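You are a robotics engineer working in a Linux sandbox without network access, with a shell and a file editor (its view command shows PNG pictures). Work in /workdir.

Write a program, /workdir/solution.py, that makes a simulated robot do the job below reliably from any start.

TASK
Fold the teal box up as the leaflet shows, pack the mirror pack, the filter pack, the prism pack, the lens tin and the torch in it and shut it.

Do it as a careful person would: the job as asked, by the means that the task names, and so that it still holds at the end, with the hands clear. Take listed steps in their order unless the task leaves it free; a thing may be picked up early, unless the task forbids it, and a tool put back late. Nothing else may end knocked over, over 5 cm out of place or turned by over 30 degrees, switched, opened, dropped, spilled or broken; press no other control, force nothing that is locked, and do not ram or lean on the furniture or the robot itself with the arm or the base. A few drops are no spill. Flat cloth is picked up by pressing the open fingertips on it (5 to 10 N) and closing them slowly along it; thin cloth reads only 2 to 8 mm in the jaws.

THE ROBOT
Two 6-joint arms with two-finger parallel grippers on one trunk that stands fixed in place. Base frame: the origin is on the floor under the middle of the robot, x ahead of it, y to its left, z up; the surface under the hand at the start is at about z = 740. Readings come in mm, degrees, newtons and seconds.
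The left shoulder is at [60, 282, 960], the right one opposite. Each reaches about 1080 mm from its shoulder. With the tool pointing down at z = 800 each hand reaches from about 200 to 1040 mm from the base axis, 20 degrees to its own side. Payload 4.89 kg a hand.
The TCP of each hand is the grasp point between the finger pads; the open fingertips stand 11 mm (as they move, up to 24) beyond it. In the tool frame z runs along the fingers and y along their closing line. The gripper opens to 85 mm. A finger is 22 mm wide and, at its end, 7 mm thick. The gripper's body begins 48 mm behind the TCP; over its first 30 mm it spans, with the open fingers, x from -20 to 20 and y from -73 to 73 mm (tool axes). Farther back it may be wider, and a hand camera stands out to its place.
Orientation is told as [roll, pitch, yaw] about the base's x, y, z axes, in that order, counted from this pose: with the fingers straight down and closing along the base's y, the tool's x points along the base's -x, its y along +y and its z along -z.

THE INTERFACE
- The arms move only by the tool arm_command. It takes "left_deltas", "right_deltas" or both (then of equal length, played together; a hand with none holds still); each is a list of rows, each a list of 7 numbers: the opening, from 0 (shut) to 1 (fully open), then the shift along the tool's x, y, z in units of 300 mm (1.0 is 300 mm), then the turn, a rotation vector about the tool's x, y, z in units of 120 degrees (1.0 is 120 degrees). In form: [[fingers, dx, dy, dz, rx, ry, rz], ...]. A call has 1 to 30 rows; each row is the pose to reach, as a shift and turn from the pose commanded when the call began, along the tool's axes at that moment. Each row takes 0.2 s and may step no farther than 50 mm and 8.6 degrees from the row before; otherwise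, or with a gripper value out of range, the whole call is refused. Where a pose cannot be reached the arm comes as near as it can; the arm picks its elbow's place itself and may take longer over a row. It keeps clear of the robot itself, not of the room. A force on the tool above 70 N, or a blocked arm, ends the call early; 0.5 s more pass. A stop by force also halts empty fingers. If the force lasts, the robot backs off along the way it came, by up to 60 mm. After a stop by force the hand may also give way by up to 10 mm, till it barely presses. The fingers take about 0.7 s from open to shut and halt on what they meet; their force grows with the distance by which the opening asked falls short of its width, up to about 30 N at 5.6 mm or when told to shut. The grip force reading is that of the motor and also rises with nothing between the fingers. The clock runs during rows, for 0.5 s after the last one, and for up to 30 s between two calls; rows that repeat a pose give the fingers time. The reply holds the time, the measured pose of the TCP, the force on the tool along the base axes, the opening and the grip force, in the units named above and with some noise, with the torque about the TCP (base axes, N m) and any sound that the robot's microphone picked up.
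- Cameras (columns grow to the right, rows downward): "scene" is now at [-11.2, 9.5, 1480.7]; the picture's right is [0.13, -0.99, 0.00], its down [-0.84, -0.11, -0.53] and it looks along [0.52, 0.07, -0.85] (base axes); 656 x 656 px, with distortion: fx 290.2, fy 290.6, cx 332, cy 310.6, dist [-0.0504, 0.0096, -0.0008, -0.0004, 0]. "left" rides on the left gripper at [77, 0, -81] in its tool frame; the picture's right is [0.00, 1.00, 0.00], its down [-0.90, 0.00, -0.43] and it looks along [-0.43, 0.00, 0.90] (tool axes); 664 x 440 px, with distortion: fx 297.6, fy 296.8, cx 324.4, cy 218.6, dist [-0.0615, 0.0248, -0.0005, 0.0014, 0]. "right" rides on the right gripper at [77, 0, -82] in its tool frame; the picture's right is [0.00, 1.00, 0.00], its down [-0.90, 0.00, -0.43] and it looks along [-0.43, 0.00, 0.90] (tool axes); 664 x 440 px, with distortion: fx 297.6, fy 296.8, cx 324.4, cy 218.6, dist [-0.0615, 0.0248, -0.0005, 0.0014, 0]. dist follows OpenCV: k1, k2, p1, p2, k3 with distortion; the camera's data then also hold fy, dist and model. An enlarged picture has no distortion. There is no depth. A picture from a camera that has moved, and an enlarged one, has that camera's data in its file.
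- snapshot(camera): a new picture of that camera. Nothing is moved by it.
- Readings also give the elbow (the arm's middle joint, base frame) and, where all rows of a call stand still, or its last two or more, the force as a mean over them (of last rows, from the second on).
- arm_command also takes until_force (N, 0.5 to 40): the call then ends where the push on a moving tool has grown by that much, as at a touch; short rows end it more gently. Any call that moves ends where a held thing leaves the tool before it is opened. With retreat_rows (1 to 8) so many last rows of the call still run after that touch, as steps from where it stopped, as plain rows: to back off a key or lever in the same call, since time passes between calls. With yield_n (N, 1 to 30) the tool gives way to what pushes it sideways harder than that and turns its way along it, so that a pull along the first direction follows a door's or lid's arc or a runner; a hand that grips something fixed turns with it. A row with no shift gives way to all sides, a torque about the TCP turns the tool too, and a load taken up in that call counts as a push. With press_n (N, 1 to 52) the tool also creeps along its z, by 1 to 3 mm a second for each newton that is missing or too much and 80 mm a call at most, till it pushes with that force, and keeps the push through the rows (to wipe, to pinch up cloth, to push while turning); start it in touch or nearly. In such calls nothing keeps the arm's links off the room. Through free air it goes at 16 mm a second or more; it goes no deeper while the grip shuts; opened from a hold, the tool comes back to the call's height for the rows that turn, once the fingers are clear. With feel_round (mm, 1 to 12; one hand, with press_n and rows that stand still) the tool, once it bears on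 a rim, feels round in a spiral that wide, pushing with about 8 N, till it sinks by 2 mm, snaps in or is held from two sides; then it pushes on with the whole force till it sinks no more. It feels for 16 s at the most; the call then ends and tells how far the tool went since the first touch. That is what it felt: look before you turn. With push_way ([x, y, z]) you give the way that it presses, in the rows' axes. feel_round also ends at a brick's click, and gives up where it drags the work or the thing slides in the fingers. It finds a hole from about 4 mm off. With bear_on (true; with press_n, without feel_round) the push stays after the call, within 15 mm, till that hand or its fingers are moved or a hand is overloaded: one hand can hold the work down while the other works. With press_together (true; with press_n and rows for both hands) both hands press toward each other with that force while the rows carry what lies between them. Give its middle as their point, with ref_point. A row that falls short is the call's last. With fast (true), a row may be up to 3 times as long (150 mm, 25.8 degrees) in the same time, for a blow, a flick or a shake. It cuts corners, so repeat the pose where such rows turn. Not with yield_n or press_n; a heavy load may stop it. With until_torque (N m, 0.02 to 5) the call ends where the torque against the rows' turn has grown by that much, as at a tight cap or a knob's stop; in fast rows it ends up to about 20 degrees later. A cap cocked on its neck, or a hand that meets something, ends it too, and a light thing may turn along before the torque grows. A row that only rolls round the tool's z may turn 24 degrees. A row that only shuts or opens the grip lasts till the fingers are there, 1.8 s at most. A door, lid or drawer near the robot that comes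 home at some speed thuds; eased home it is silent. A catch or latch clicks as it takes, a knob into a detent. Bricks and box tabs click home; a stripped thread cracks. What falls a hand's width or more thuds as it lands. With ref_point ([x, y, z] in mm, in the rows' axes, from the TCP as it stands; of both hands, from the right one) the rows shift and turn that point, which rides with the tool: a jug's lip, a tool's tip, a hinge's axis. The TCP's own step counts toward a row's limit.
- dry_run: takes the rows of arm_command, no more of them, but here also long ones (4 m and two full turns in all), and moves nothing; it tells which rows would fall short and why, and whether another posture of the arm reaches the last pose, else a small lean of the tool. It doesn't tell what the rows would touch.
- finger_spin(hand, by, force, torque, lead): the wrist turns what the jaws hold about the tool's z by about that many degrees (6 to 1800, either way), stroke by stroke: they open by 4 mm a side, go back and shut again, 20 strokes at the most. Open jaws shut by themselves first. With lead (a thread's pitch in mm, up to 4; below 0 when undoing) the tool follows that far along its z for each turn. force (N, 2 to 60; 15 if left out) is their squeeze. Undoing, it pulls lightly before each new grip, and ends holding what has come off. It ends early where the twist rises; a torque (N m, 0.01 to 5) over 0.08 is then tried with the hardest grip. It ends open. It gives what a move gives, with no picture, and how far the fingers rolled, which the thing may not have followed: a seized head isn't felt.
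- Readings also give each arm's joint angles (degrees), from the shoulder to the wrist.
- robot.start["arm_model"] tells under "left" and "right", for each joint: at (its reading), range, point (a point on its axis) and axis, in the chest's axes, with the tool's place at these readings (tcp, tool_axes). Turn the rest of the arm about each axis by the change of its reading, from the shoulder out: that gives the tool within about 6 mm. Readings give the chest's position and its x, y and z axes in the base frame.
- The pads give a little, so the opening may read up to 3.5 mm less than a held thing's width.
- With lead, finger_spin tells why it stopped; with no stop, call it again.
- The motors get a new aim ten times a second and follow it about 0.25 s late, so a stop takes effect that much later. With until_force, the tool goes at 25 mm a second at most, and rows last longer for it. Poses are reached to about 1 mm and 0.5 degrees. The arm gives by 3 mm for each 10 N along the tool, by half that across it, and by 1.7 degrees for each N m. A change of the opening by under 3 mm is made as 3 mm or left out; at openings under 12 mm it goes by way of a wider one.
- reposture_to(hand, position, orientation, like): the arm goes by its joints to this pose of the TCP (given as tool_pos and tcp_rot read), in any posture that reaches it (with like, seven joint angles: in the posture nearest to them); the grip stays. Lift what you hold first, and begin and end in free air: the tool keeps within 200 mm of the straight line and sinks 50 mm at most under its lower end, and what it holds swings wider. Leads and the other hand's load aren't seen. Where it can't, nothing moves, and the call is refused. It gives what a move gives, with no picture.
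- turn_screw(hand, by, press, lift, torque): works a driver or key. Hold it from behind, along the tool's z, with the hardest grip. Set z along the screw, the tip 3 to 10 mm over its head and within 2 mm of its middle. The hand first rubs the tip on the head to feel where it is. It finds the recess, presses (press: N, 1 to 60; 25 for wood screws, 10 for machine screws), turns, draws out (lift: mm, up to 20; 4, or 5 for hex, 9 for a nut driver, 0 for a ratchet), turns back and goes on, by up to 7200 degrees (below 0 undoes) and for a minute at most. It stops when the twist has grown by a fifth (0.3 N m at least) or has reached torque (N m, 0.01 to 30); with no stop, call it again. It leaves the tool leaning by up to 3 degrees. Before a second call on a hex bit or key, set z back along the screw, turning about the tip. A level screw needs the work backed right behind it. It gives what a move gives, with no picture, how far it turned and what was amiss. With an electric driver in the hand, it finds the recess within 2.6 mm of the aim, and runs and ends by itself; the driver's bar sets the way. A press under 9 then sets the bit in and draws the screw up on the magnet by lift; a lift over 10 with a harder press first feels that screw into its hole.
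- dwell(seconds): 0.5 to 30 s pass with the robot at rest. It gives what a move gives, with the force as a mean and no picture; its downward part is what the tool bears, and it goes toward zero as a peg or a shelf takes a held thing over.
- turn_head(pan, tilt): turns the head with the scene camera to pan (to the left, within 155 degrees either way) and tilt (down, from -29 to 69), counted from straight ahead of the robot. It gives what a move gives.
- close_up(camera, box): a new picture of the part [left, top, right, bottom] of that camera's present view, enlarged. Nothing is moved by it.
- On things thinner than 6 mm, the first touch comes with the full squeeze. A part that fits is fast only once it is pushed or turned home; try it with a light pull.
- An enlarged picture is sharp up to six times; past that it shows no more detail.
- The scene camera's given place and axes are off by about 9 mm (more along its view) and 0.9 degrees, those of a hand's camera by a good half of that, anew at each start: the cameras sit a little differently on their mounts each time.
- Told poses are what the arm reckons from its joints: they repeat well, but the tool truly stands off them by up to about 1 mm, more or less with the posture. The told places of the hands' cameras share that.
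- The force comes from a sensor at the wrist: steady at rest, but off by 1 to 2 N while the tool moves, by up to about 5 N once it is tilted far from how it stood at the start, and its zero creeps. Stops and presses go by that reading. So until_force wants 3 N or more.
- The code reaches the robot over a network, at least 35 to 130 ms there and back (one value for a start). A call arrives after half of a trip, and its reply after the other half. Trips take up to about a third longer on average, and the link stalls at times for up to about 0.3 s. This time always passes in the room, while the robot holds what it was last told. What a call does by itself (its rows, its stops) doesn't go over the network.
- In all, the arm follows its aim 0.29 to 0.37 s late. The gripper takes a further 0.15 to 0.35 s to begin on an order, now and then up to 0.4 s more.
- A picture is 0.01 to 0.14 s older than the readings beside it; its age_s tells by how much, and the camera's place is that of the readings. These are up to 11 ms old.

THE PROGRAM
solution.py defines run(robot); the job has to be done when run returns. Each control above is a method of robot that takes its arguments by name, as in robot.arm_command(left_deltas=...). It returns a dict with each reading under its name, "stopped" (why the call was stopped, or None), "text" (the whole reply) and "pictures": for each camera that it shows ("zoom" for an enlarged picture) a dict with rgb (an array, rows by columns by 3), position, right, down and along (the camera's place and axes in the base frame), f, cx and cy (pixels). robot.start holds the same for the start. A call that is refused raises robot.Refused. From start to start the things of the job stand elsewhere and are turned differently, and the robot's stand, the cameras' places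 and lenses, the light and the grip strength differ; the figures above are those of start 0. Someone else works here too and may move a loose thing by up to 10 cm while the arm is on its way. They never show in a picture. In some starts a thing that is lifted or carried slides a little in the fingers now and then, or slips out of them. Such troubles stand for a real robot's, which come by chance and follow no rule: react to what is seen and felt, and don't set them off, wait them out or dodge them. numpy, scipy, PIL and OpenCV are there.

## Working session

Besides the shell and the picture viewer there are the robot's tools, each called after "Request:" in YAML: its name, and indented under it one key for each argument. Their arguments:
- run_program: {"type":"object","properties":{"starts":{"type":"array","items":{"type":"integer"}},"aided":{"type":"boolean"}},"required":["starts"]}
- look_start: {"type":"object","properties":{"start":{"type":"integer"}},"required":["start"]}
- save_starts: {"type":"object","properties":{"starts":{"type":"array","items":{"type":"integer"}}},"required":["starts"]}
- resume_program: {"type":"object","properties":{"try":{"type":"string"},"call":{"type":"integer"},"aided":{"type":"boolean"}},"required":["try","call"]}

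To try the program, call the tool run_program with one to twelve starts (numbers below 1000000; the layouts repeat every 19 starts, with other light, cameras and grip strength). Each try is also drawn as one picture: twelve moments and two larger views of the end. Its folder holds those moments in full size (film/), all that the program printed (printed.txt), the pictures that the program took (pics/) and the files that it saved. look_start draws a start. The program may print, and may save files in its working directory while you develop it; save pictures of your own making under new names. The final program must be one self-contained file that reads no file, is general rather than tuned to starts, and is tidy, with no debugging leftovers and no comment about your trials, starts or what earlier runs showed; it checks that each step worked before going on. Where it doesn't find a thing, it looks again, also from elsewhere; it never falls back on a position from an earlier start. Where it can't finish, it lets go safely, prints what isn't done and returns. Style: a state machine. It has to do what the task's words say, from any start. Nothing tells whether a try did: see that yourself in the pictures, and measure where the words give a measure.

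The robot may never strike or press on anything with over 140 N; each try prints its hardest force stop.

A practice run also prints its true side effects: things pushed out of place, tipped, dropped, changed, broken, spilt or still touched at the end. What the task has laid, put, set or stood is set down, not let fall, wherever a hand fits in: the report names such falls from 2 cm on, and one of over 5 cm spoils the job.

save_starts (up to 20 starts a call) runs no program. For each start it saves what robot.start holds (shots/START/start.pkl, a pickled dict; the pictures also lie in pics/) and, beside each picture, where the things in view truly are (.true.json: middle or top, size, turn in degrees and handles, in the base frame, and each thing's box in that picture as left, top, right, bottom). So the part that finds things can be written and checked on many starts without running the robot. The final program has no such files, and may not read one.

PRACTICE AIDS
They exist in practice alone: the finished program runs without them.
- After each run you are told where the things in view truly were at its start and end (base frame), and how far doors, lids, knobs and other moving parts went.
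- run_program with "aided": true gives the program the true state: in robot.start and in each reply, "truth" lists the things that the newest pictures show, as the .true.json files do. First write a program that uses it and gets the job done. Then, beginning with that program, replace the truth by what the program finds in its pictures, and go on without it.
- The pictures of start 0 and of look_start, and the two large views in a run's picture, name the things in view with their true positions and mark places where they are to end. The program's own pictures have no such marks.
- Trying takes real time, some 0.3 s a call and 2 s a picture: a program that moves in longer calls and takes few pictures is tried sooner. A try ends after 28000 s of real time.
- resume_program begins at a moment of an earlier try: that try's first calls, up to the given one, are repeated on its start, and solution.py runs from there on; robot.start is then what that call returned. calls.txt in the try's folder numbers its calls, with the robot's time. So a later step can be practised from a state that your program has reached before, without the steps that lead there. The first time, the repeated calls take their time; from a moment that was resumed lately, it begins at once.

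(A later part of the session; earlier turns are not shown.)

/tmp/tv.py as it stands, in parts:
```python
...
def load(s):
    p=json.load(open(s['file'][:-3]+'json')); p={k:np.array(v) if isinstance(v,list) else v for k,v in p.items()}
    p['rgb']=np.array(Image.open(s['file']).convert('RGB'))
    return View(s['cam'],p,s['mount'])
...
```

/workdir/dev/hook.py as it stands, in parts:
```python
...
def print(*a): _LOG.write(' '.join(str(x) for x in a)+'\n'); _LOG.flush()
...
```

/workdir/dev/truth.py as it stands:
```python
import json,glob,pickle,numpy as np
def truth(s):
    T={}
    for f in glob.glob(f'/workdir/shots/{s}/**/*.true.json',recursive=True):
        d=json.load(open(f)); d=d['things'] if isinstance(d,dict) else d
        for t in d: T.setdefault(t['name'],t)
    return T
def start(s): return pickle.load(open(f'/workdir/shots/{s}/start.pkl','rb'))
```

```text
truly, at the start (base frame, mm): teal box middle [548.0, 190.0, 741.0], turned -24.0 degrees; mirror pack middle [521.0, -118.0, 753.0], turned -83.0 degrees; teal box inside top [549.0, 191.0, 743.0], turned -24.0 degrees; filter pack middle [532.0, -208.0, 752.0], turned -83.0 degrees; prism pack middle [437.0, -128.0, 755.0], turned -83.0 degrees; lens tin middle [447.0, -218.0, 753.0], turned -83.0 degrees; torch middle [358.0, -183.0, 753.0], turned -83.0 degrees; blue cloth middle [661.0, -408.0, 766.0], its own corners [[783.0, -405.0, 745.0], [675.0, -445.0, 745.0], [540.0, -435.0, 764.0], [673.0, -415.0, 792.0]], 20% lying open; teal box right back ear middle [696.0, 249.0, 741.0], turned to 0.0 degrees (shut 90.0, open 0.0); teal box back wall middle [596.0, 295.0, 741.0], turned to -0.0 degrees (shut 90.0, open 0.0); teal box right side middle [649.0, 144.0, 741.0], turned to 0.0 degrees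 (shut 90.0, open 0.0); grey tray middle [685.0, -435.0, 752.0], turned -180.0 degrees; teal box right lid wing middle [734.0, 357.0, 741.0], turned to 0.0 degrees (shut 90.0, open 0.0); teal box lid middle [641.0, 396.0, 741.0], turned to 0.0 degrees (shut 90.0, open 0.0); teal box left back ear middle [495.0, 340.0, 741.0], turned to 0.0 degrees (shut 90.0, open 0.0); teal box left side middle [447.0, 235.0, 741.0], turned to 0.0 degrees (shut 90.0, open 0.0)
truly, at the end (base frame, mm): teal box middle [436.0, 296.0, 741.0], turned -92.0 degrees; teal box inside top [438.0, 296.0, 743.0], turned -92.0 degrees; cream goods tray middle [442.0, -173.0, 746.0], turned -83.0 degrees; teal box left lid wing middle [442.0, 379.0, 771.0], turned to 87.7 degrees (shut 90.0, open 0.0); teal box left side middle [439.0, 383.0, 766.0], turned to 89.3 degrees (shut 90.0, open 0.0); teal box lid middle [443.0, 296.0, 790.0], turned to 92.3 degrees (shut 90.0, open 0.0); teal box right side middle [434.0, 209.0, 766.0], turned to 89.3 degrees (shut 90.0, open 0.0); teal box right lid wing middle [438.0, 213.0, 771.0], turned to 87.7 degrees (shut 90.0, open 0.0); teal box wall top middle [348.0, 299.0, 790.0], turned to 89.2 degrees (shut 90.0, open 0.0); orange t-shirt middle [695.0, 655.0, 746.0], its own corners (two of the hem, then the upper outer ends) [[861.0, 779.0, 742.0], [528.0, 779.0, 742.0], [626.0, 676.0, 745.0], [763.0, 672.0, 745.0]], the middle of its top edge [695.0, 755.0, 746.0], 49% lying open; teal box lid flap middle [356.0, 299.0, 770.0], turned to 87.3 degrees (shut 90.0, open 0.0); teal box back wall middle [529.0, 294.0, 766.0], turned to 87.7 degrees (shut 90.0, open 0.0); teal box inner wall middle [352.0, 299.0, 766.0], turned to 90.0 degrees (shut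 90.0, open 0.0); teal box front wall middle [345.0, 299.0, 766.0], turned to 89.4 degrees (shut 90.0, open 0.0)
truly, parts that move: teal box right back ear turns from 90 (shut) to 0 (open) degrees: 0 at the start, -26.3 to 146.4 on the way, 89.4 at the end; teal box back wall turns from 90 (shut) to 0 (open) degrees: -0 at the start, -0.2 to 89.2 on the way, 87.7 at the end; teal box right side turns from 90 (shut) to 0 (open) degrees: 0 at the start, 0 to 145.6 on the way, 89.3 at the end; teal box right lid wing turns from 90 (shut) to 0 (open) degrees: 0 at the start, 0 to 126.1 on the way, 87.7 at the end; teal box lid turns from 90 (shut) to 0 (open) degrees: 0 at the start, -0.2 to 92.3 on the way, 92.3 at the end; teal box left back ear turns from 90 (shut) to 0 (open) degrees: 0 at the start, -25.4 to 142.5 on the way, 89.4 at the end; teal box left side turns from 90 (shut) to 0 (open) degrees: 0 at the start, 0 to 145.2 on the way, 89.3 at the end; teal box inner wall turns from 90 (shut) to 0 (open) degrees: 0 at the start, 0 to 108.8 on the way, 90 at the end
 The box is packed and shut.

start 145: the program ran to its end; ended at 1210 s after 531 calls; force stops 0; side effects: none; picture: runs/060_start145/film.png
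truly, at the start (base frame, mm): teal box middle [447.0, 220.0, 741.0], turned -58.0 degrees; mirror pack middle [396.0, -66.0, 753.0], turned -1.0 degrees; teal box inside top [448.0, 221.0, 743.0], turned -58.0 degrees; filter pack middle [486.0, -67.0, 752.0], turned -1.0 degrees; prism pack middle [395.0, -151.0, 755.0], turned -1.0 degrees; lens tin middle [485.0, -152.0, 753.0], turned -1.0 degrees; torch middle [439.0, -237.0, 753.0], turned -1.0 degrees; teal box right side middle [505.0, 126.0, 741.0], turned to 0.0 degrees (shut 90.0, open 0.0); teal box right back ear middle [603.0, 188.0, 741.0], turned to 0.0 degrees (shut 90.0, open 0.0); teal box back wall middle [545.0, 282.0, 741.0], turned to -0.0 degrees (shut 90.0, open 0.0); teal box right front ear middle [406.0, 65.0, 741.0], turned to -0.0 degrees (shut 90.0, open 0.0); teal box right lid wing middle [695.0, 256.0, 741.0], turned to 0.0 degrees (shut 90.0, open 0.0); teal box front wall middle [349.0, 159.0, 741.0], turned to -0.0 degrees (shut 90.0, open 0.0); teal box lid middle [639.0, 340.0, 741.0], turned to 0.0 degrees (shut 90.0, open 0.0); teal box left side middle [388.0, 314.0, 741.0], turned to 0.0 degrees (shut 90.0, open 0.0); teal box left back ear middle [486.0, 375.0, 741.0], turned to 0.0 degrees (shut 90.0, open 0.0)
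truly, at the end (base frame, mm): teal box middle [438.0, 296.0, 741.0], turned -90.0 degrees; teal box inside top [440.0, 296.0, 743.0], turned -90.0 degrees; cream goods tray middle [440.0, -152.0, 746.0], turned -1.0 degrees; teal box left lid wing middle [441.0, 379.0, 771.0], turned to 87.7 degrees (shut 90.0, open 0.0); teal box left side middle [439.0, 383.0, 766.0], turned to 89.4 degrees (shut 90.0, open 0.0); teal box lid middle [444.0, 296.0, 790.0], turned to 90.6 degrees (shut 90.0, open 0.0); teal box right side middle [438.0, 210.0, 766.0], turned to 89.4 degrees (shut 90.0, open 0.0); teal box right lid wing middle [441.0, 214.0, 771.0], turned to 87.7 degrees (shut 90.0, open 0.0); teal box wall top middle [350.0, 296.0, 789.0], turned to 92.2 degrees (shut 90.0, open 0.0); teal box back wall middle [530.0, 296.0, 766.0], turned to 89.2 degrees (shut 90.0, open 0.0); teal box lid flap middle [357.0, 296.0, 770.0], turned to 89.3 degrees (shut 90.0, open 0.0); teal box inner wall middle [354.0, 296.0, 766.0], turned to 87.0 degrees (shut 90.0, open 0.0); teal box front wall middle [347.0, 296.0, 766.0], turned to 89.4 degrees (shut 90.0, open 0.0); orange t-shirt middle [745.0, 705.0, 746.0], its own corners (two of the hem, then the upper outer ends) [[911.0, 829.0, 742.0], [579.0, 829.0, 742.0], [676.0, 726.0, 745.0], [814.0, 721.0, 745.0]], the middle of its top edge [745.0, 805.0, 746.0], 49% lying open; blue cloth middle [711.0, -359.0, 766.0], its own corners [[833.0, -355.0, 745.0], [725.0, -395.0, 745.0], [590.0, -385.0, 764.0], [723.0, -365.0, 792.0]], 20% lying open
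truly, parts that move: teal box right side turns from 90 (shut) to 0 (open) degrees: 0 at the start, 0 to 146.6 on the way, 89.4 at the end; teal box right back ear turns from 90 (shut) to 0 (open) degrees: 0 at the start, -27.9 to 145.2 on the way, 89.5 at the end; teal box back wall turns from 90 (shut) to 0 (open) degrees: -0 at the start, -0.3 to 90.4 on the way, 89.2 at the end; teal box right front ear turns from 90 (shut) to 0 (open) degrees: -0 at the start, -27.9 to 137 on the way, 89.6 at the end; teal box right lid wing turns from 90 (shut) to 0 (open) degrees: 0 at the start, 0 to 126.9 on the way, 87.7 at the end; teal box front wall turns from 90 (shut) to 0 (open) degrees: -0 at the start, -0 to 90.9 on the way, 89.4 at the end; teal box lid turns from 90 (shut) to 0 (open) degrees: 0 at the start, -0.2 to 90.6 on the way, 90.6 at the end; teal box left side turns from 90 (shut) to 0 (open) degrees: 0 at the start, 0 to 147.5 on the way, 89.4 at the end
 The box is packed and shut.

start 146: the program ran to its end; ended at 1158 s after 506 calls; force stops 0; side effects: none; picture: runs/060_start146/film.png
truly, at the start (base frame, mm): teal box middle [478.0, 216.0, 741.0], turned -101.0 degrees; mirror pack middle [574.0, -78.0, 753.0], turned -88.0 degrees; teal box inside top [480.0, 216.0, 743.0], turned -101.0 degrees; filter pack middle [577.0, -168.0, 752.0], turned -88.0 degrees; prism pack middle [489.0, -80.0, 755.0], turned -88.0 degrees; lens tin middle [492.0, -170.0, 753.0], turned -88.0 degrees; torch middle [406.0, -128.0, 753.0], turned -88.0 degrees; teal box left lid wing middle [723.0, 269.0, 741.0], turned to 0.0 degrees (shut 90.0, open 0.0); blue cloth middle [711.0, -358.0, 766.0], its own corners [[833.0,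 -355.0, 745.0], [725.0, -395.0, 745.0], [590.0, -385.0, 764.0], [723.0, -365.0, 792.0]], 20% lying open; teal box left back ear middle [613.0, 301.0, 741.0], turned to 0.0 degrees (shut 90.0, open 0.0); teal box lid middle [700.0, 171.0, 741.0], turned to 0.0 degrees (shut 90.0, open 0.0); grey tray middle [735.0, -385.0, 752.0], turned -180.0 degrees; teal box back wall middle [591.0, 193.0, 741.0], turned to -0.0 degrees (shut 90.0, open 0.0); teal box lid flap middle [804.0, 150.0, 741.0], turned to 0.0 degrees (shut 90.0, open 0.0); teal box right lid wing middle [683.0, 72.0, 741.0], turned to 0.0 degrees (shut 90.0, open 0.0); teal box left side middle [500.0, 324.0, 741.0], turned to 0.0 degrees (shut 90.0, open 0.0)
truly, at the end (base frame, mm): teal box middle [444.0, 295.0, 741.0], turned -89.0 degrees; mirror pack middle [497.0, 330.0, 752.0], turned -175.0 degrees; teal box inside top [446.0, 295.0, 743.0], turned -89.0 degrees; filter pack middle [400.0, 331.0, 751.0], turned 179.0 degrees; prism pack middle [449.0, 291.0, 754.0], turned -180.0 degrees; lens tin middle [499.0, 262.0, 752.0], turned -88.0 degrees; torch middle [407.0, 254.0, 752.0], turned 179.0 degrees; cream goods tray middle [490.0, -125.0, 746.0], turned -88.0 degrees; teal box left side middle [443.0, 381.0, 766.0], turned to 89.7 degrees (shut 90.0, open 0.0); teal box left lid wing middle [628.0, 386.0, 837.0], turned to 70.0 degrees (shut 90.0, open 0.0); teal box left back ear middle [533.0, 356.0, 766.0], turned to 85.9 degrees (shut 90.0, open 0.0); teal box right side middle [445.0, 208.0, 766.0], turned to 89.3 degrees (shut 90.0, open 0.0); teal box wall top middle [356.0, 294.0, 789.0], turned to 91.0 degrees (shut 90.0, open 0.0); teal box inner wall middle [359.0, 294.0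, 766.0], turned to 88.2 degrees (shut 90.0, open 0.0); teal box front wall middle [352.0, 294.0, 766.0], turned to 89.4 degrees (shut 90.0, open 0.0); teal box right lid wing middle [630.0, 209.0, 837.0], turned to 69.7 degrees (shut 90.0, open 0.0)
truly, parts that move: teal box left lid wing turns from 90 (shut) to 0 (open) degrees: 0 at the start, 0 to 127.7 on the way, 70 at the end; teal box left back ear turns from 90 (shut) to 0 (open) degrees: 0 at the start, -27.9 to 144.5 on the way, 85.9 at the end; teal box lid turns from 90 (shut) to 0 (open) degrees: 0 at the start, -0.2 to 52.2 on the way, 24.8 at the end; teal box back wall turns from 90 (shut) to 0 (open) degrees: -0 at the start, -0.2 to 45.4 on the way, 22 at the end; teal box lid flap turns from 90 (shut) to 0 (open) degrees: 0 at the start, 0 to 120.2 on the way, 70.4 at the end; teal box right lid wing turns from 90 (shut) to 0 (open) degrees: 0 at the start, 0 to 126.9 on the way, 69.7 at the end; teal box left side turns from 90 (shut) to 0 (open) degrees: 0 at the start, 0 to 146.7 on the way, 89.7 at the end; teal box right side turns from 90 (shut) to 0 (open) degrees: 0 at the start, 0 to 145.4 on the way, 89.3 at the end
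 Not done: guiding the wings into the box; tucking the flap in; pressing the lid shut.

start 147: the program ran to its end; ended at 1237 s after 525 calls; force stops 0; side effects: none; picture: runs/060_start147/film.png
truly, at the start (base frame, mm): teal box middle [530.0, 247.0, 741.0], turned -122.0 degrees; mirror pack middle [443.0, -186.0, 753.0], turned 178.0 degrees; teal box inside top [531.0, 246.0, 743.0], turned -122.0 degrees; filter pack middle [353.0, -183.0, 752.0], turned 178.0 degrees; prism pack middle [446.0, -101.0, 755.0], turned 178.0 degrees; lens tin middle [356.0, -98.0, 753.0], turned 178.0 degrees; torch middle [404.0, -15.0, 753.0], turned 178.0 degrees; blue cloth middle [661.0, -358.0, 766.0], its own corners [[783.0, -355.0, 745.0], [675.0, -395.0, 745.0], [540.0, -385.0, 764.0], [673.0, -365.0, 792.0]], 20% lying open; teal box back wall middle [628.0, 186.0, 741.0], turned to -0.0 degrees (shut 90.0, open 0.0); grey tray middle [685.0, -385.0, 752.0], turned -180.0 degrees; teal box left back ear middle [686.0, 280.0, 741.0], turned to 0.0 degrees (shut 90.0, open 0.0); teal box right back ear middle [569.0, 92.0, 741.0], turned to 0.0 degrees (shut 90.0, open 0.0); teal box left side middle [588.0, 341.0, 741.0], turned to 0.0 degrees (shut 90.0, open 0.0); teal box right side middle [471.0, 153.0, 741.0], turned to 0.0 degrees (shut 90.0, open 0.0); teal box lid middle [722.0, 127.0, 741.0], turned to 0.0 degrees (shut 90.0, open 0.0); teal box left lid wing middle [778.0, 211.0, 741.0], turned to 0.0 degrees (shut 90.0, open 0.0)
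truly, at the end (base frame, mm): teal box middle [436.0, 293.0, 741.0], turned -89.0 degrees; teal box inside top [437.0, 293.0, 743.0], turned -89.0 degrees; cream goods tray middle [401.0, -100.0, 746.0], turned 178.0 degrees; teal box left lid wing middle [437.0, 376.0, 771.0], turned to 87.7 degrees (shut 90.0, open 0.0); teal box left side middle [435.0, 380.0, 766.0], turned to 89.5 degrees (shut 90.0, open 0.0); teal box lid middle [441.0, 293.0, 789.0], turned to 90.9 degrees (shut 90.0, open 0.0); teal box right side middle [437.0, 206.0, 766.0], turned to 89.2 degrees (shut 90.0, open 0.0); teal box right lid wing middle [439.0, 210.0, 771.0], turned to 87.7 degrees (shut 90.0, open 0.0); teal box wall top middle [347.0, 292.0, 790.0], turned to 90.1 degrees (shut 90.0, open 0.0); teal box back wall middle [528.0, 294.0, 766.0], turned to 89.2 degrees (shut 90.0, open 0.0); teal box lid flap middle [355.0, 292.0, 770.0], turned to 89.1 degrees (shut 90.0, open 0.0); teal box inner wall middle [351.0, 292.0, 766.0], turned to 89.1 degrees (shut 90.0, open 0.0); orange t-shirt middle [695.0, 705.0, 746.0], its own corners (two of the hem, then the upper outer ends) [[861.0, 829.0, 742.0], [528.0, 829.0, 742.0], [626.0, 726.0, 745.0], [763.0, 722.0, 745.0]], the middle of its top edge [695.0, 805.0, 746.0], 49% lying open; teal box front wall middle [344.0, 292.0, 766.0], turned to 89.4 degrees (shut 90.0, open 0.0); blue cloth middle [661.0, -358.0, 766.0], its own corners [[783.0, -355.0, 745.0], [675.0, -395.0, 745.0], [540.0, -385.0, 764.0], [673.0, -365.0, 792.0]], 20% lying open
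truly, parts that move: teal box back wall turns from 90 (shut) to 0 (open) degrees: -0 at the start, -0 to 90.5 on the way, 89.2 at the end; teal box left back ear turns from 90 (shut) to 0 (open) degrees: 0 at the start, -27.9 to 145.3 on the way, 89.5 at the end; teal box right back ear turns from 90 (shut) to 0 (open) degrees: 0 at the start, -23.9 to 145.9 on the way, 89.5 at the end; teal box left side turns from 90 (shut) to 0 (open) degrees: 0 at the start, 0 to 146.5 on the way, 89.5 at the end; teal box right side turns from 90 (shut) to 0 (open) degrees: 0 at the start, 0 to 144.7 on the way, 89.2 at the end; teal box lid turns from 90 (shut) to 0 (open) degrees: 0 at the start, -0.2 to 90.9 on the way, 90.9 at the end; teal box left lid wing turns from 90 (shut) to 0 (open) degrees: 0 at the start, 0 to 127.8 on the way, 87.7 at the end; teal box front wall turns from 90 (shut) to 0 (open) degrees: -0 at the start, -0 to 90.5 on the way, 89.4 at the end
 The box is packed and shut.
```

```bash
cd /workdir; awk '/^== lift_lid/{p=1} /^== pack_good/{p=0} p{print}' runs/060_start146/log.txt | sed -e 's/ r [-0-9.,]* F [-0-9.,]* g[0-9/]* |//' | cut -c1-200 | head -70; echo ....; awk '/^== guide_wings/{p=1} p{print}' runs/060_start146/log.txt | cut -c1-220 | head -40
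```

```text
== lift_lid  #226 541s
    #227 544s L 334.5,-0.5,156.9 F 0.1,0.8,0.5 g85/0 | bw=-0 lid=0 flap=0 @440,291
    #228 547s R -28.8,-29.8,66.6 F 0.3,-1.2,-1.4 g0/23 |  @440,291
    #229 552s R -28.5,-29.4,7.5 F 0.2,-1.3,-0.5 g0/22 | bw=0 @440,291 !! stopped in row 17 (right hand): the force on the tool changed by as much as was asked; the commanded pose now lies on the row's
    #230 553s R -28.7,-29.4,6.8 F -5.1,-8.1,30.0 g0/22 | bw=0 @440,291
  CONFIRM #231 553s cpu0.1 x=439.4(-0.6) y=290.4(-0.6) heading=-0.2(-0.2) agree 97.7   
    #232 555s L 371.3,-0.6,-0.2 F 0.2,0.7,0.4 g85/0 | flap=0 @440,291
    #233 557s L 371.0,-1.0,-12.5 F 0.9,1.5,2.2 g85/0 | flap=0 @440,291 !! stopped in row 5 (left hand): the force on the tool changed by as much as was asked; the commanded pose now lies on the row's 
    #234 558s L 372.9,-0.7,-12.2 F -0.8,0.8,2.8 g85/0 | flap=0 @440,291
    #235 560s L 367.4,-0.6,-11.8 F 8.3,1.1,0.0 g85/0 | flap=0 @440,291
    #236 561s L 367.7,-0.5,-11.7 F 5.6,1.3,0.4 g85/0 | flap=0 @440,291
    #237 562s L 367.5,0.6,-8.8 F 5.1,1.7,-0.1 g85/0 | flap=0 @440,291
    #238 565s L 367.7,-0.2,-8.5 F 8.0,-0.5,0.2 g85/0 | flap=0 @440,291
    #239 567s L 364.7,-0.4,-11.6 F 7.8,1.4,0.3 g85/0 | flap=0 @440,291
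    #240 572s L 264.2,-0.4,144.3 F 1.4,0.2,0.3 g85/0 | lid=48 flap=2 @440,292
    #241 573s L 250.7,-0.7,149.9 F 1.1,0.8,0.3 g85/0 | lid=52 flap=2 @440,292
    #242 584s lid=52 flap=2 @441,292
    #243 587s L 375.5,-1.0,137.3 F -0.0,0.4,0.3 g85/0 | flap=1 @441,292
    #244 590s L 10.1,279.5,189.0 F 0.7,0.2,0.3 g85/0 | bw=0 @441,292
    #245 592s R -28.2,-29.8,111.4 F -0.2,-1.1,-1.4 g0/23 |  @440,292
    #246 595s R 1.7,-350.1,189.1 F -0.7,0.3,-0.3 g85/0 |  @440,292
    #247 597s L 10.8,280.0,238.6 F 0.9,0.6,0.3 g85/0 |  @440,292
    #248 600s L 121.7,24.8,239.3 F -0.0,0.7,0.3 g85/0 | bw=-0 lid=23 flap=1 @440,292
    #250 604s L 22.2,0.4,238.8 F 0.6,0.6,0.5 g85/0 |  @440,292
  INSPECT #251 604s cpu0.3 x=439.9(-0.1) y=291.6(-0.4) heading=0.2(+0.2) bw=-0.2(-0.2) lid=23.2(+0.2) flap=0.8(-0.6) agree 90.2,88.8   
== raise_back_wall  #251 604s
    #252 608s L 140.2,59.8,198.7 F 0.5,0.5,0.3 g85/0 | bw=-0 lid=23 lw=0 @440,292
    #253 611s R -28.3,-29.2,66.9 F 0.3,-0.5,-1.5 g0/26 |  @440,292
    #254 615s R -28.4,-29.6,7.4 F -0.1,-1.2,0.1 g0/22 | bw=-0 @441,292 !! stopped in row 17 (right hand): the force on the tool changed by as much as was asked; the commanded pose now lies on the row'
    #255 616s R -28.3,-29.7,7.0 F -5.5,-7.4,30.5 g0/22 | bw=0 @441,292
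  CONFIRM #256 616s cpu0.1 x=439.9(-1.1) y=291.6(-0.4) heading=0.2(+0.2) agree 79.5   
    #257 620s L 279.4,139.2,76.6 F -0.4,0.3,4.8 g44/0 | lw=0 @441,292
    #258 621s L 267.3,126.3,68.3 F 0.6,0.6,4.7 g44/0 | lw=0 @441,292
    #259 623s L 247.5,102.1,52.8 F 0.3,0.4,4.6 g44/0 | lid=23 lw=0 @441,292
    #260 625s L 247.4,102.3,52.7 F -0.7,0.0,4.9 g3/27 | lid=22 lw=14 @441,292
    #261 629s L 39.3,103.6,156.0 F 4.6,5.4,-4.9 g3/27 | lid=23 lw=14 @440,294
    #262 640s l 39.2,103.9,156.3 F 3.5,6.6,-4.1 g3/27 | lid=23 lw=14 @440,294
    #263 642s L 168.9,103.9,145.3 F -1.2,5.6,3.3 g3/27 | lid=23 lw=14 @441,293
    #264 645s L 168.6,103.9,145.7 F -0.7,1.2,3.3 g30/0 | lid=25 lw=0 @441,293
    #265 646s L 177.4,153.9,197.8 F -0.5,1.1,3.3 g30/0 | lw=0 @441,293
    #266 649s L 11.0,278.0,188.9 F 0.5,0.5,0.0 g85/0 | bw=45 @441,293
    #267 651s R -28.6,-29.9,111.2 F -0.3,-1.1,-1.6 g0/26 | bw=44 @441,293
    #268 654s R -1.1,-351.7,189.1 F -0.4,-0.3,-0.2 g85/0 | lid=25 lw=0 @441,293
    #269 655s L 11.6,278.4,289.0 F 0.2,0.3,0.7 g85/0 | lw=0 @441,293
    #270 659s L 59.2,25.0,289.5 F 0.2,0.4,0.2 g85/0 | bw=44 lid=25 lw=0 @441,293
    #272 662s L 23.0,0.3,289.4 F 0.5,0.4,0.5 g85/0 | lid=25 lw=0 @441,293
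  INSPECT #273 662s cpu0.2 x=440.4(-0.6) y=292.8(-0.2) heading=0.6(-0.4) bw=43.4(-1.0) lid=25.8(+0.8) lw=1.8(+1.3) agree 88.0,82.7   
== fold_wing  #273 662s
    #274 666s L 140.5,60.4,293.4 F 0.6,0.2,0.2 g85/0 | bw=44 lid=25 lw=0 @441,293
    #275 670s R -27.7,-30.2,67.4 F -0.0,-1.3,-1.3 g0/25 |  @441,293
    #276 674s R -27.9,-29.9,7.6 F 0.5,-1.5,-0.2 g0/22 |  @441,293 !! stopped in row 17 (right hand): the force on the tool changed by as much as was asked; the commanded pose now lies on the row's li
    #277 675s R -27.9,-29.8,6.8 F -5.2,-7.9,30.3 g0/22 |  @441,293
  CONFIRM #278 675s cpu0.1 x=440.4(-0.6) y=292.8(-0.2) heading=0.6(-0.4) agree 83.2   
    #279 678s L 180.0,142.2,182.7 F -0.1,0.8,3.9 g50/0 | lw=0 @441,293
    #280 679s L 175.4,128.6,169.7 F -0.1,0.3,3.8 g50/0 | lw=0 @441,293
    #281 682s L 167.6,103.5,146.2 F 0.1,0.7,4.1 g50/0 | lid=25 lw=0 @441,293
    #282 684s L 167.8,104.0,146.4 F 0.6,0.6,4.1 g3/27 | lid=24 lw=2 @442,293
    #283 688s L 153.0,70.0,153.3 F 2.7,6.1,-1.4 g3/27 | lid=23 lw=128 @442,293
    #284 692s l 153.2,69.3,153.1 F 2.9,4.0,-1.5 g3/27 | lid=23 lw=128 @442,293
    #285 694s L 150.2,89.0,154.5 F 2.1,-1.2,2.7 g3/27 | lid=25 lw=70 @442,293
    #286 696s L 149.5,89.6,154.0 F 0.3,1.2,0.2 g30/0 | lid=25 lw=70 @442,293
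    #287 697s L 121.8,107.7,220.6 F 0.0,0.8,0.1 g30/0 | lw=70 @442,293
    #288 698s L 121.8,107.5,284.1 F 0.0,0.8,0.2 g30/0 | bw=45 @442,294
    #289 701s L 11.7,276.8,190.4 F 0.0,0.0,0.4 g85/0 | bw=45 @443,294
    #290 703s R -27.7,-30.0,110.9 F -0.1,-1.0,-2.0 g0/25 | bw=45 @442,293
    #291 706s R -2.3,-353.4,189.7 F -0.3,0.2,-0.3 g85/0 | lid=25 lw=70 @442,293
    #292 708s L 12.9,276.8,293.9 F 0.3,-0.0,-0.1 g85/0 | lid=25 lw=70 @442,293
    #293 711s L 54.9,25.1,294.2 F 0.1,0.1,0.4 g85/0 | bw=45 lid=25 lw=70 @442,293
    #295 715s L 22.9,0.1,294.3 F 0.3,0.4,0.5 g85/0 | lid=25 lw=70 @442,293
  INSPECT #296 715s cpu0.3 x=441.7(-0.3) y=293.2(+0.2) heading=0.6(-0.4) bw=44.5(-0.5) lid=25.4(+0.5) lw=71.0(+0.9) agree 87.6,85.3   
....
== guide_wings_in  #468 1077s
    #469 1082s L 207.0,147.3,232.4 F 0.9,-1.2,2.8 g46/0 | bw=22 lid=25 lw=70 rw=70 @444,295 !! left hand out of reach, approached as far as the arm can: row 12 (row 12: joint 3 at its end (1 is at the shoulder); short by
guide_wings_in: a pose is out of reach
    #470 1083s L 207.0,147.3,232.4 F 1.2,-0.8,3.1 g85/0 | bw=22 lid=25 lw=70 rw=70 @444,295 !! left hand out of reach, approached as far as the arm can: row 1 (row 1: joint 3 at its end (1 is at the shoulder); short by 1
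let_go: a pose is out of reach
    #471 1084s l 207.0,147.3,232.4 F 1.1,-0.8,3.0 g85/0 | R -9.8,-355.1,189.1 F -0.4,-0.1,-0.4 g85/0 | bw=22 lid=25 lw=70 rw=70 @444,295
    #472 1086s L 205.6,146.9,240.4 F 1.2,-0.8,2.7 g85/0 | bw=22 lid=25 lw=70 rw=70 @444,295
    #473 1092s L -1.0,25.3,239.6 F 0.5,0.4,0.0 g85/0 | lw=70 @444,295
    #474 1093s L -1.1,25.3,239.6 F 0.4,0.1,0.3 g85/0 | lw=70 @444,295
    #476 1096s L 20.3,0.3,240.3 F 0.3,-0.0,-0.2 g85/0 | lid=25 lw=70 rw=70 @444,295
    #   GOOD mirror pack pic475 reach 75: ('497.2,329.4,742.8', 4.9, '') truth ([497.0, 330.0, 752.0], -175.0)
    #   GOOD mirror pack pic477 reach 75: ('497.6,330.6,742.8', 4.5, '') truth ([497.0, 330.0, 752.0], -175.0)
    #   GOOD filter pack pic477 reach 75: ('400.6,331.1,742.8', -1.5, '') truth ([400.0, 331.0, 751.0], 179.0)
    #   GOOD prism pack pic475 reach 75: ('449.1,288.8,742.8', 0.6, '') truth ([449.0, 291.0, 754.0], -180.0)
    #   GOOD prism pack pic477 reach 75: ('450.4,290.6,742.8', 0.7, '') truth ([449.0, 291.0, 754.0], -180.0)
    #   GOOD lens tin pic475 reach 75: ('498.6,262.6,742.8', None, '') truth ([499.0, 262.0, 752.0], -88.0)
    #   GOOD lens tin pic477 reach 75: ('498.6,261.6,742.8', None, '') truth ([499.0, 262.0, 752.0], -88.0)
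    #   GOOD torch pic475 reach 75: ('407.4,253.3,742.8', 178.7, '') truth ([407.0, 254.0, 752.0], 179.0)
    #   GOOD torch pic477 reach 75: ('407.7,254.3,742.8', 179.2, '') truth ([407.0, 254.0, 752.0], 179.0)
  INSPECT #477 1096s cpu0.6 x=443.6(-0.4) y=294.6(-0.4) heading=0.9(-0.1) bw=22.0(-0.0) lid=25.0(+0.2) lw=71.0(+1.0) rw=69.7(-0.0) agree 80.7,83.8  ['filt', 'lens', 'mirr', 'pris', 'torc'] 
== guide_wings_in  #477 1096s
    #478 1101s L 207.6,149.9,233.1 F 0.9,-1.2,2.6 g46/0 | bw=22 lid=25 lw=70 rw=70 @444,295 !! left hand out of reach, approached as far as the arm can: row 12 (row 12: joint 3 at its end (1 is at the shoulder); short by
guide_wings_in: a pose is out of reach
    #479 1104s L 207.6,151.0,232.8 F 1.0,-0.9,2.7 g85/0 | bw=22 lid=25 lw=70 rw=70 @444,295 !! left hand out of reach, approached as far as the arm can: row 1 (row 1: joint 3 at its end (1 is at the shoulder); short by 1
let_go: a pose is out of reach
    #480 1105s R -10.2,-354.8,189.1 F -1.0,0.1,0.0 g85/0 | bw=22 lid=25 lw=70 rw=70 @444,295
    #481 1107s L 206.5,150.9,239.4 F 1.0,-0.9,2.6 g85/0 | bw=22 lid=25 lw=70 rw=70 @444,295
    #482 1112s L -0.7,24.1,239.9 F 0.4,0.1,0.1 g85/0 | lw=70 @444,295
    #483 1113s L -0.8,24.3,239.8 F 0.4,-0.0,0.1 g85/0 | lw=70 @444,295
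    #485 1116s L 20.2,-0.9,240.0 F 0.1,0.4,0.3 g85/0 | lid=25 lw=70 rw=70 @444,295
    #   GOOD mirror pack pic484 reach 75: ('497.3,329.5,742.8', 5.1, '') truth ([497.0, 330.0, 752.0], -175.0)
    #   GOOD mirror pack pic486 reach 75: ('497.6,331.2,742.8', 4.5, '') truth ([497.0, 330.0, 752.0], -175.0)
    #   GOOD filter pack pic486 reach 75: ('400.5,331.3,742.8', -1.5, '') truth ([400.0, 331.0, 751.0], 179.0)
    #   GOOD prism pack pic484 reach 75: ('449.2,288.9,742.8', 179.3, '') truth ([449.0, 291.0, 754.0], -180.0)
    #   GOOD prism pack pic486 reach 75: ('450.3,290.9,742.8', 1.0, '') truth ([449.0, 291.0, 754.0], -180.0)
    #   GOOD lens tin pic484 reach 75: ('498.7,262.7,742.8', None, '') truth ([499.0, 262.0, 752.0], -88.0)
    #   GOOD lens tin pic486 reach 75: ('498.7,262.7,742.8', None, '') truth ([499.0, 262.0, 752.0], -88.0)
    #   GOOD torch pic484 reach 75: ('407.3,253.2,742.8', 178.3, '') truth ([407.0, 254.0, 752.0], 179.0)
    #   GOOD torch pic486 reach 75: ('407.6,254.7,742.8', 179.2, '') truth ([407.0, 254.0, 752.0], 179.0)
  INSPECT #486 1116s cpu0.6 x=443.7(-0.3) y=294.7(-0.3) heading=1.0(-0.0) bw=22.3(+0.3) lid=24.9(+0.1) lw=71.4(+1.4) rw=69.7(+0.0) agree 79.7,85.3  ['filt', 'lens', 'mirr', 'pris', 'torc'] 
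```

```bash
cd /workdir && for d in runs/060_start*; do echo "--- $(basename $d): $(grep '^== ' $d/log.txt | awk '{print $2}' | uniq -c | awk '$1>1{printf "%s x%s ", $2,$1}')"; grep -E "^[a-zA-Z_]+: |Trace|Error|thud" $d/log.txt | cut -c1-150 | head -8; done
```

```text
--- 060_start136: fold_ears x2 fold_wing x2 pack_good x7 park x2 
pack_good: the filter pack is not in the fingers
--- 060_start137: fold_ears x2 fold_wing x2 pack_good x5 park x2 
--- 060_start138: fold_ears x2 fold_wing x2 pack_good x5 park x2 
--- 060_start139: fold_ears x2 fold_wing x2 pack_good x5 park x2 
--- 060_start140: fold_ears x2 fold_wing x2 pack_good x7 park x2 
pack_good: the torch is not in the fingers
--- 060_start141: fold_ears x2 fold_wing x2 pack_good x5 park x2 
--- 060_start142: fold_ears x2 fold_wing x2 pack_good x10 park x2 
pack_good: the filter pack is not in the fingers
pack_good: a good has slipped out of the fingers
pack_good: the fingers don't get round the lens tin
--- 060_start143: fold_ears x2 fold_wing x2 pack_good x5 park x2 
--- 060_start144: fold_ears x2 fold_wing x2 pack_good x5 park x2 
--- 060_start145: fold_ears x2 fold_wing x2 pack_good x5 park x2 
--- 060_start146: fold_ears x2 fold_wing x2 pack_good x5 guide_wings_in x4 park x2 
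guide_wings_in: a pose is out of reach
let_go: a pose is out of reach
guide_wings_in: a pose is out of reach
let_go: a pose is out of reach
guide_wings_in: a pose is out of reach
let_go: a pose is out of reach
guide_wings_in: a pose is out of reach
let_go: a pose is out of reach
--- 060_start147: fold_ears x2 fold_wing x2 pack_good x5 park x2 
```

```bash
cd /workdir && for s in 146 145; do echo "--- $s"; awk '/^== fold_flap/{p=1} /^== pack_good/{p=0} p{print}' runs/060_start$s/log.txt | sed -e 's/ r [-0-9.,]* F [-0-9.,]* g[0-9/]* |//' | cut -c1-250; done; grep -m1 "out of reach" runs/060_start146/log.txt; grep -h "out of reach" runs/060_start146/calls.txt | head -2 | cut -c1-600; python3 - <<'E'
import glob,pickle
for d in sorted(glob.glob('/workdir/runs/0[456]*_start*')):
    try: D=pickle.load(open(d+'/data.pkl','rb'))
    except: continue
    r=[r for r in D if r['kind']=='inspect' and r['expected'].get('flap')==73]
    if r: T=r[-1]['truth']; print(d[-12:].split('/')[-1],round(T['back wall']),round(T['lid']),round(T['flap']),end=' | ')
E
```

```text
--- 146
== fold_flap  #320 772s
    #321 777s L 139.8,60.0,294.1 F 0.4,0.4,0.1 g85/0 | bw=45 lid=24 flap=1 @443,294
    #322 780s R -27.4,-29.6,67.5 F 0.4,-0.7,-1.1 g0/25 | flap=1 @443,294
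    #323 784s R -27.3,-29.8,7.5 F 0.4,-1.0,-0.5 g0/22 | flap=1 @443,294 !! stopped in row 17 (right hand): the force on the tool changed by as much as was asked; the commanded pose now lies on the row's li
    #324 786s R -27.3,-29.8,6.8 F -4.7,-7.2,30.7 g0/22 | flap=1 @443,294
  CONFIRM #325 786s cpu0.1 x=442.8(-0.2) y=293.6(-0.4) heading=0.7(-0.3) agree 86.1   
    #326 789s L 208.1,52.0,256.6 F 0.0,0.4,3.3 g50/0 | flap=1 @443,294
    #327 790s L 202.3,40.1,242.3 F 0.1,0.6,3.4 g50/0 | flap=1 @443,294
    #328 793s L 192.1,20.5,214.5 F -0.2,0.4,3.5 g50/0 | lid=24 flap=1 @444,294
    #329 795s L 192.3,21.2,214.6 F -0.1,1.1,3.4 g3/27 | lid=25 flap=0 @444,294
    #330 799s L 251.7,21.2,131.8 F 3.9,3.5,2.7 g3/27 | lid=32 flap=120 @444,295
    #331 809s l 251.9,21.0,131.6 F 4.0,2.6,2.2 g3/26 | lid=32 flap=120 @444,295
    #332 811s L 199.6,21.1,194.7 F 1.5,4.3,1.0 g3/26 | lid=32 flap=70 @444,295
    #333 813s L 200.3,20.8,194.1 F 1.3,1.9,0.5 g30/0 | flap=70 @444,295
    #334 814s L 158.4,63.7,238.6 F 1.3,1.8,0.8 g30/0 | bw=22 @444,295
    #335 816s L 158.2,63.2,284.7 F 1.0,2.0,0.5 g30/0 | bw=22 @444,295
    #336 820s L 9.7,277.3,190.2 F 0.6,0.2,-0.2 g85/0 | bw=22 @444,295
    #337 822s R -27.4,-30.0,111.0 F -0.0,-1.3,-2.3 g0/26 |  @444,295
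    #338 825s R -7.4,-353.4,189.7 F -0.5,0.4,-0.1 g85/0 |  @444,295
    #339 827s L 10.7,277.0,285.9 F 0.7,0.4,-0.1 g85/0 |  @444,295
    #340 831s L 64.6,25.8,284.5 F 0.4,0.5,-0.4 g85/0 | lid=25 flap=70 @444,295
    #342 835s L 22.4,0.1,285.0 F 0.8,0.4,-0.1 g85/0 | lid=25 flap=70 @444,295
  INSPECT #343 835s cpu0.6 x=443.6(-0.4) y=294.8(-0.2) heading=0.9(-0.1) bw=22.6(+0.4) lid=24.0(-0.8) flap=70.1(-0.3) agree 81.9,87.7   
--- 145
== fold_flap  #321 790s
    #322 794s L 141.0,61.4,281.3 F -1.5,-0.8,0.4 g85/0 | bw=38 lid=25 flap=1 @442,294
    #323 797s R -27.2,-29.1,68.1 F -1.1,-0.6,0.0 g0/29 | flap=1 @442,294
    #324 801s R -27.4,-29.2,7.0 F -0.3,0.2,1.3 g0/26 | flap=1 @442,295 !! stopped in row 17 (right hand): the force on the tool changed by as much as was asked; the commanded pose now lies on the row's li
    #325 802s R -27.3,-29.2,6.5 F -5.4,-6.5,32.4 g0/26 | flap=1 @442,295
  CONFIRM #326 802s cpu0.1 x=442.7(+0.7) y=294.8(-0.2) heading=-0.1(-0.1) agree 79.4   
    #327 805s L 234.0,53.8,243.3 F 0.9,0.1,0.1 g50/0 | flap=1 @442,295
    #328 806s L 227.5,42.2,228.7 F 1.3,0.8,-0.8 g50/0 | flap=1 @442,295
    #329 808s L 215.1,21.9,202.7 F 0.9,0.7,-1.0 g50/0 | flap=1 @442,295
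    #330 810s L 215.1,22.0,203.0 F 1.3,-0.4,-0.2 g3/31 | flap=1 @443,295
    #331 814s L 252.8,22.9,131.4 F -4.4,-0.5,0.5 g3/30 | lid=18 flap=124 @443,295
    #332 825s l 253.3,22.9,131.5 F -3.4,-0.1,0.4 g3/31 | lid=18 flap=124 @443,296
    #333 827s L 215.4,22.3,186.2 F -1.3,1.0,-0.6 g3/31 | lid=25 flap=73 @443,296
    #334 828s L 216.3,22.1,185.2 F -1.2,-0.1,-0.5 g30/0 | lid=25 flap=73 @443,296
    #335 829s L 175.8,65.1,233.1 F -1.2,-0.1,-0.7 g30/0 | flap=73 @443,296
    #336 831s L 176.2,64.8,271.6 F -1.8,-0.2,0.0 g30/0 | flap=73 @443,296
    #337 835s L 4.0,275.3,190.2 F -0.2,-0.1,0.4 g85/0 | bw=31 @444,296
    #338 837s R -27.9,-29.2,111.6 F -0.8,-0.5,-0.4 g0/29 |  @443,296
    #339 840s R -0.6,-355.1,189.9 F -0.6,-0.6,-0.3 g85/0 | lid=25 @443,296
    #340 842s L 4.7,275.1,272.9 F -0.6,-0.2,-0.7 g85/0 | flap=73 @443,296
    #341 846s L 66.0,25.4,272.0 F -0.3,0.8,0.4 g85/0 | bw=31 lid=25 flap=73 @443,296
    #343 849s L 23.8,-0.3,271.8 F 1.2,-0.2,0.0 g85/0 | lid=25 flap=73 @443,296
  INSPECT #344 849s cpu0.6 x=443.5(+0.5) y=295.8(-0.2) heading=0.2(-0.8) bw=31.7(+0.4) lid=24.7(+0.0) flap=72.3(-1.0) agree 86.8,84.5   
    #469 1082s L 207.0,147.3,232.4 F 0.9,-1.2,2.8 g46/0 | bw=22 lid=25 lw=70 rw=70 @444,295 !! left hand out of reach, approached as far as the arm can: row 12 (row 12: joint 3 at its end (1 is at the shoulder); short by 6.0 
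041_start0 35 25 74 | 041_start7 34 25 74 | 043_start10 26 26 71 | 043_start16 35 23 73 | 043_start18 33 25 72 | 044_start1 32 25 72 | 044_start11 34 24 73 | 044_start16 30 26 72 | 044_start2 34 25 73 | 044_start3 32 27 72 | 044_start5 31 26 72 | 045_start19 32 25 72 | 045_start23 35 25 73 | 045_start25 34 23 74 | 045_start26 34 26 73 | 045_start27 31 25 72 | 045_start28 33 25 72 | 045_start31 31 25 72 | 045_start32 34 24 73 | 045_start33 33 26 72 | 045_start34 24 25 70 | 045_start36 30 26 72 | 046_start39 30 26 72 | 046_start40 32 26 72 | 046_start41 35 27 73 | 046_start43 33 25 72 | 046_start44 36 24 74 | 046_start48 34 26 72 | 046_start49 25 26 71 | 046_start52 32 26 72 | 046_start54 25 26 71 | 046_start56 32 25 72 | 047_start54 23 25 70 | 049_start100 29 26 72 | 049_start101 26 26 70 | 049_start102 35 26 73 | 049_start103 33 25 73 | 049_start104 30 26 71 | 049_start105 33 26 73 | 049_start106 33 25 72 | 049_start107 35 24 73 | 049_start108 29 25 72 | 049_start109 28 26 72 | 049_start110 25 26 71 | 049_start111 34 26 74 | 054_start112 35 26 73 | 054_start113 34 25 73 | 054_start114 33 26 73 | 054_start115 30 25 71 | 054_start116 25 26 71 | 054_start117 31 26 73 | 054_start118 32 27 72 | 054_start119 37 23 74 | 054_start120 30 25 72 | 054_start121 33 27 72 | 054_start122 30 26 71 | 054_start123 30 26 72 | 057_start124 36 25 73 | 057_start125 31 26 72 | 057_start126 35 23 74 | 057_start127 32 26 72 | 057_start128 32 25 72 | 057_start129 34 27 73 | 057_start130 31 26 72 | 057_start131 32 26 72 | 057_start132 31 26 72 | 057_start133 28 25 71 | 057_start134 26 25 70 | 057_start135 30 26 72 | 060_start136 36 22 73 | 060_start137 34 23 74 | 060_start138 35 26 72 | 060_start139 30 25 71 | 060_start140 32 25 72 | 060_start141 30 27 72 | 060_start142 34 26 73 | 060_start143 33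 25 72 | 060_start144 31 26 72 | 060_start145 31 25 73 | 060_start146 22 25 70 | 060_start147 34 26 72 | 
```

```bash
cd /workdir && cat dev/ik.py; grep -m1 -A3 "out of reach" runs/060_start146/log.txt | head -2 | cut -c1-400; cat dev/vis.py | head -20; for s in 146; do sed -n 467,472p runs/060_start$s/calls.txt | cut -c1-300; done
```

```text
def ik(h,tip,R):
    """joint angles of the usual posture, wrist centre and elbow; None if out of reach"""
    sg=1 if h=='left' else -1; z=R[:,2]; W=tip-z*(242+TIP); d=W-V(60,420*sg,960); r=np.hypot(d[0],d[1])
    if r<140: return None
    pan=np.arctan2(d[1],d[0])+sg*np.arcsin(133/r); f=V(np.cos(pan),np.sin(pan),0); n=V(-f[1],f[0],0)
    a=np.cross(z,n); a/=np.linalg.norm(a); w=d-100*a; x,y=w@f,w[2]; D=np.hypot(x,y)
    c=(D*D-425**2-392**2)/(2*425*392)
    q4=np.degrees(np.arccos(np.clip(c,-1,1)))
    q2=np.degrees(np.arctan2(x,y)-np.arctan2(392*np.sin(np.radians(q4)),425+392*np.clip(c,-1,1)))
    A=np.degrees(np.arctan2(a@f,a[2])); q5=(q2+q4+90-A+76)%360-76
    q6=90+sg*np.degrees(np.arcsin(np.clip(z@n,-1,1)))
    q7=np.degrees(np.arctan2(np.cross(a,-R[:,0])@-z,a@-R[:,0]))*sg
    return dict(q=np.array([-sg*np.degrees(pan),q2,q4,q5,q6,q7]),D=D,W=W,r=r)
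    #469 1082s L 207.0,147.3,232.4 F 0.9,-1.2,2.8 g46/0 | bw=22 lid=25 lw=70 rw=70 @444,295 !! left hand out of reach, approached as far as the arm can: row 12 (row 12: joint 3 at its end (1 is at the shoulder); short by 6.0 
guide_wings_in: a pose is out of reach
import sys,glob,pickle,time,json
sys.path.insert(0,'/workdir/dev')
src=''.join(open(f).read() for f in sorted(glob.glob('/workdir/dev/final/[0-9]*.py')))
exec(compile(src,'final','exec'))
from PIL import Image
from truth import *
np.set_printoptions(precision=2,suppress=True,linewidth=200)
def flat(x,y,h): return Box({'x':x,'y':y,'heading':h,**{n:0. for n in HINGES}})
def overlay(view,box,k=2,reach=2):
    im=cv2.resize(view.rgb.astype(np.uint8),None,fx=k,fy=k,interpolation=cv2.INTER_CUBIC)
    e=expected_edges(view,box); o,c=find_edges(view,e,reach)
    for p,q in zip(e.pixel,c): cv2.circle(im,tuple(int(round(x*16)) for x in (p+0.5)*k-0.5),24,(255,255,0) if q>0.5 else (255,0,0),-1,cv2.LINE_AA,4)
    return im
def rectify(view,box,u0,u1,v0,v1,k,w=2.8):
    U,Vv=np.meshgrid(np.arange(u0,u1,1/k),np.arange(v1,v0,-1/k))
    px=view.project(box.to_base(np.stack([U,Vv,U*0+w],-1)))
    return sample(view.rgb,px),view.shows(px)
467 1076.8 s arm_command
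468 1076.9 s snapshot
469 1081.5 s arm_command
470 1083.0 s arm_command
471 1084.5 s arm_command
472 1086.2 s arm_command
```

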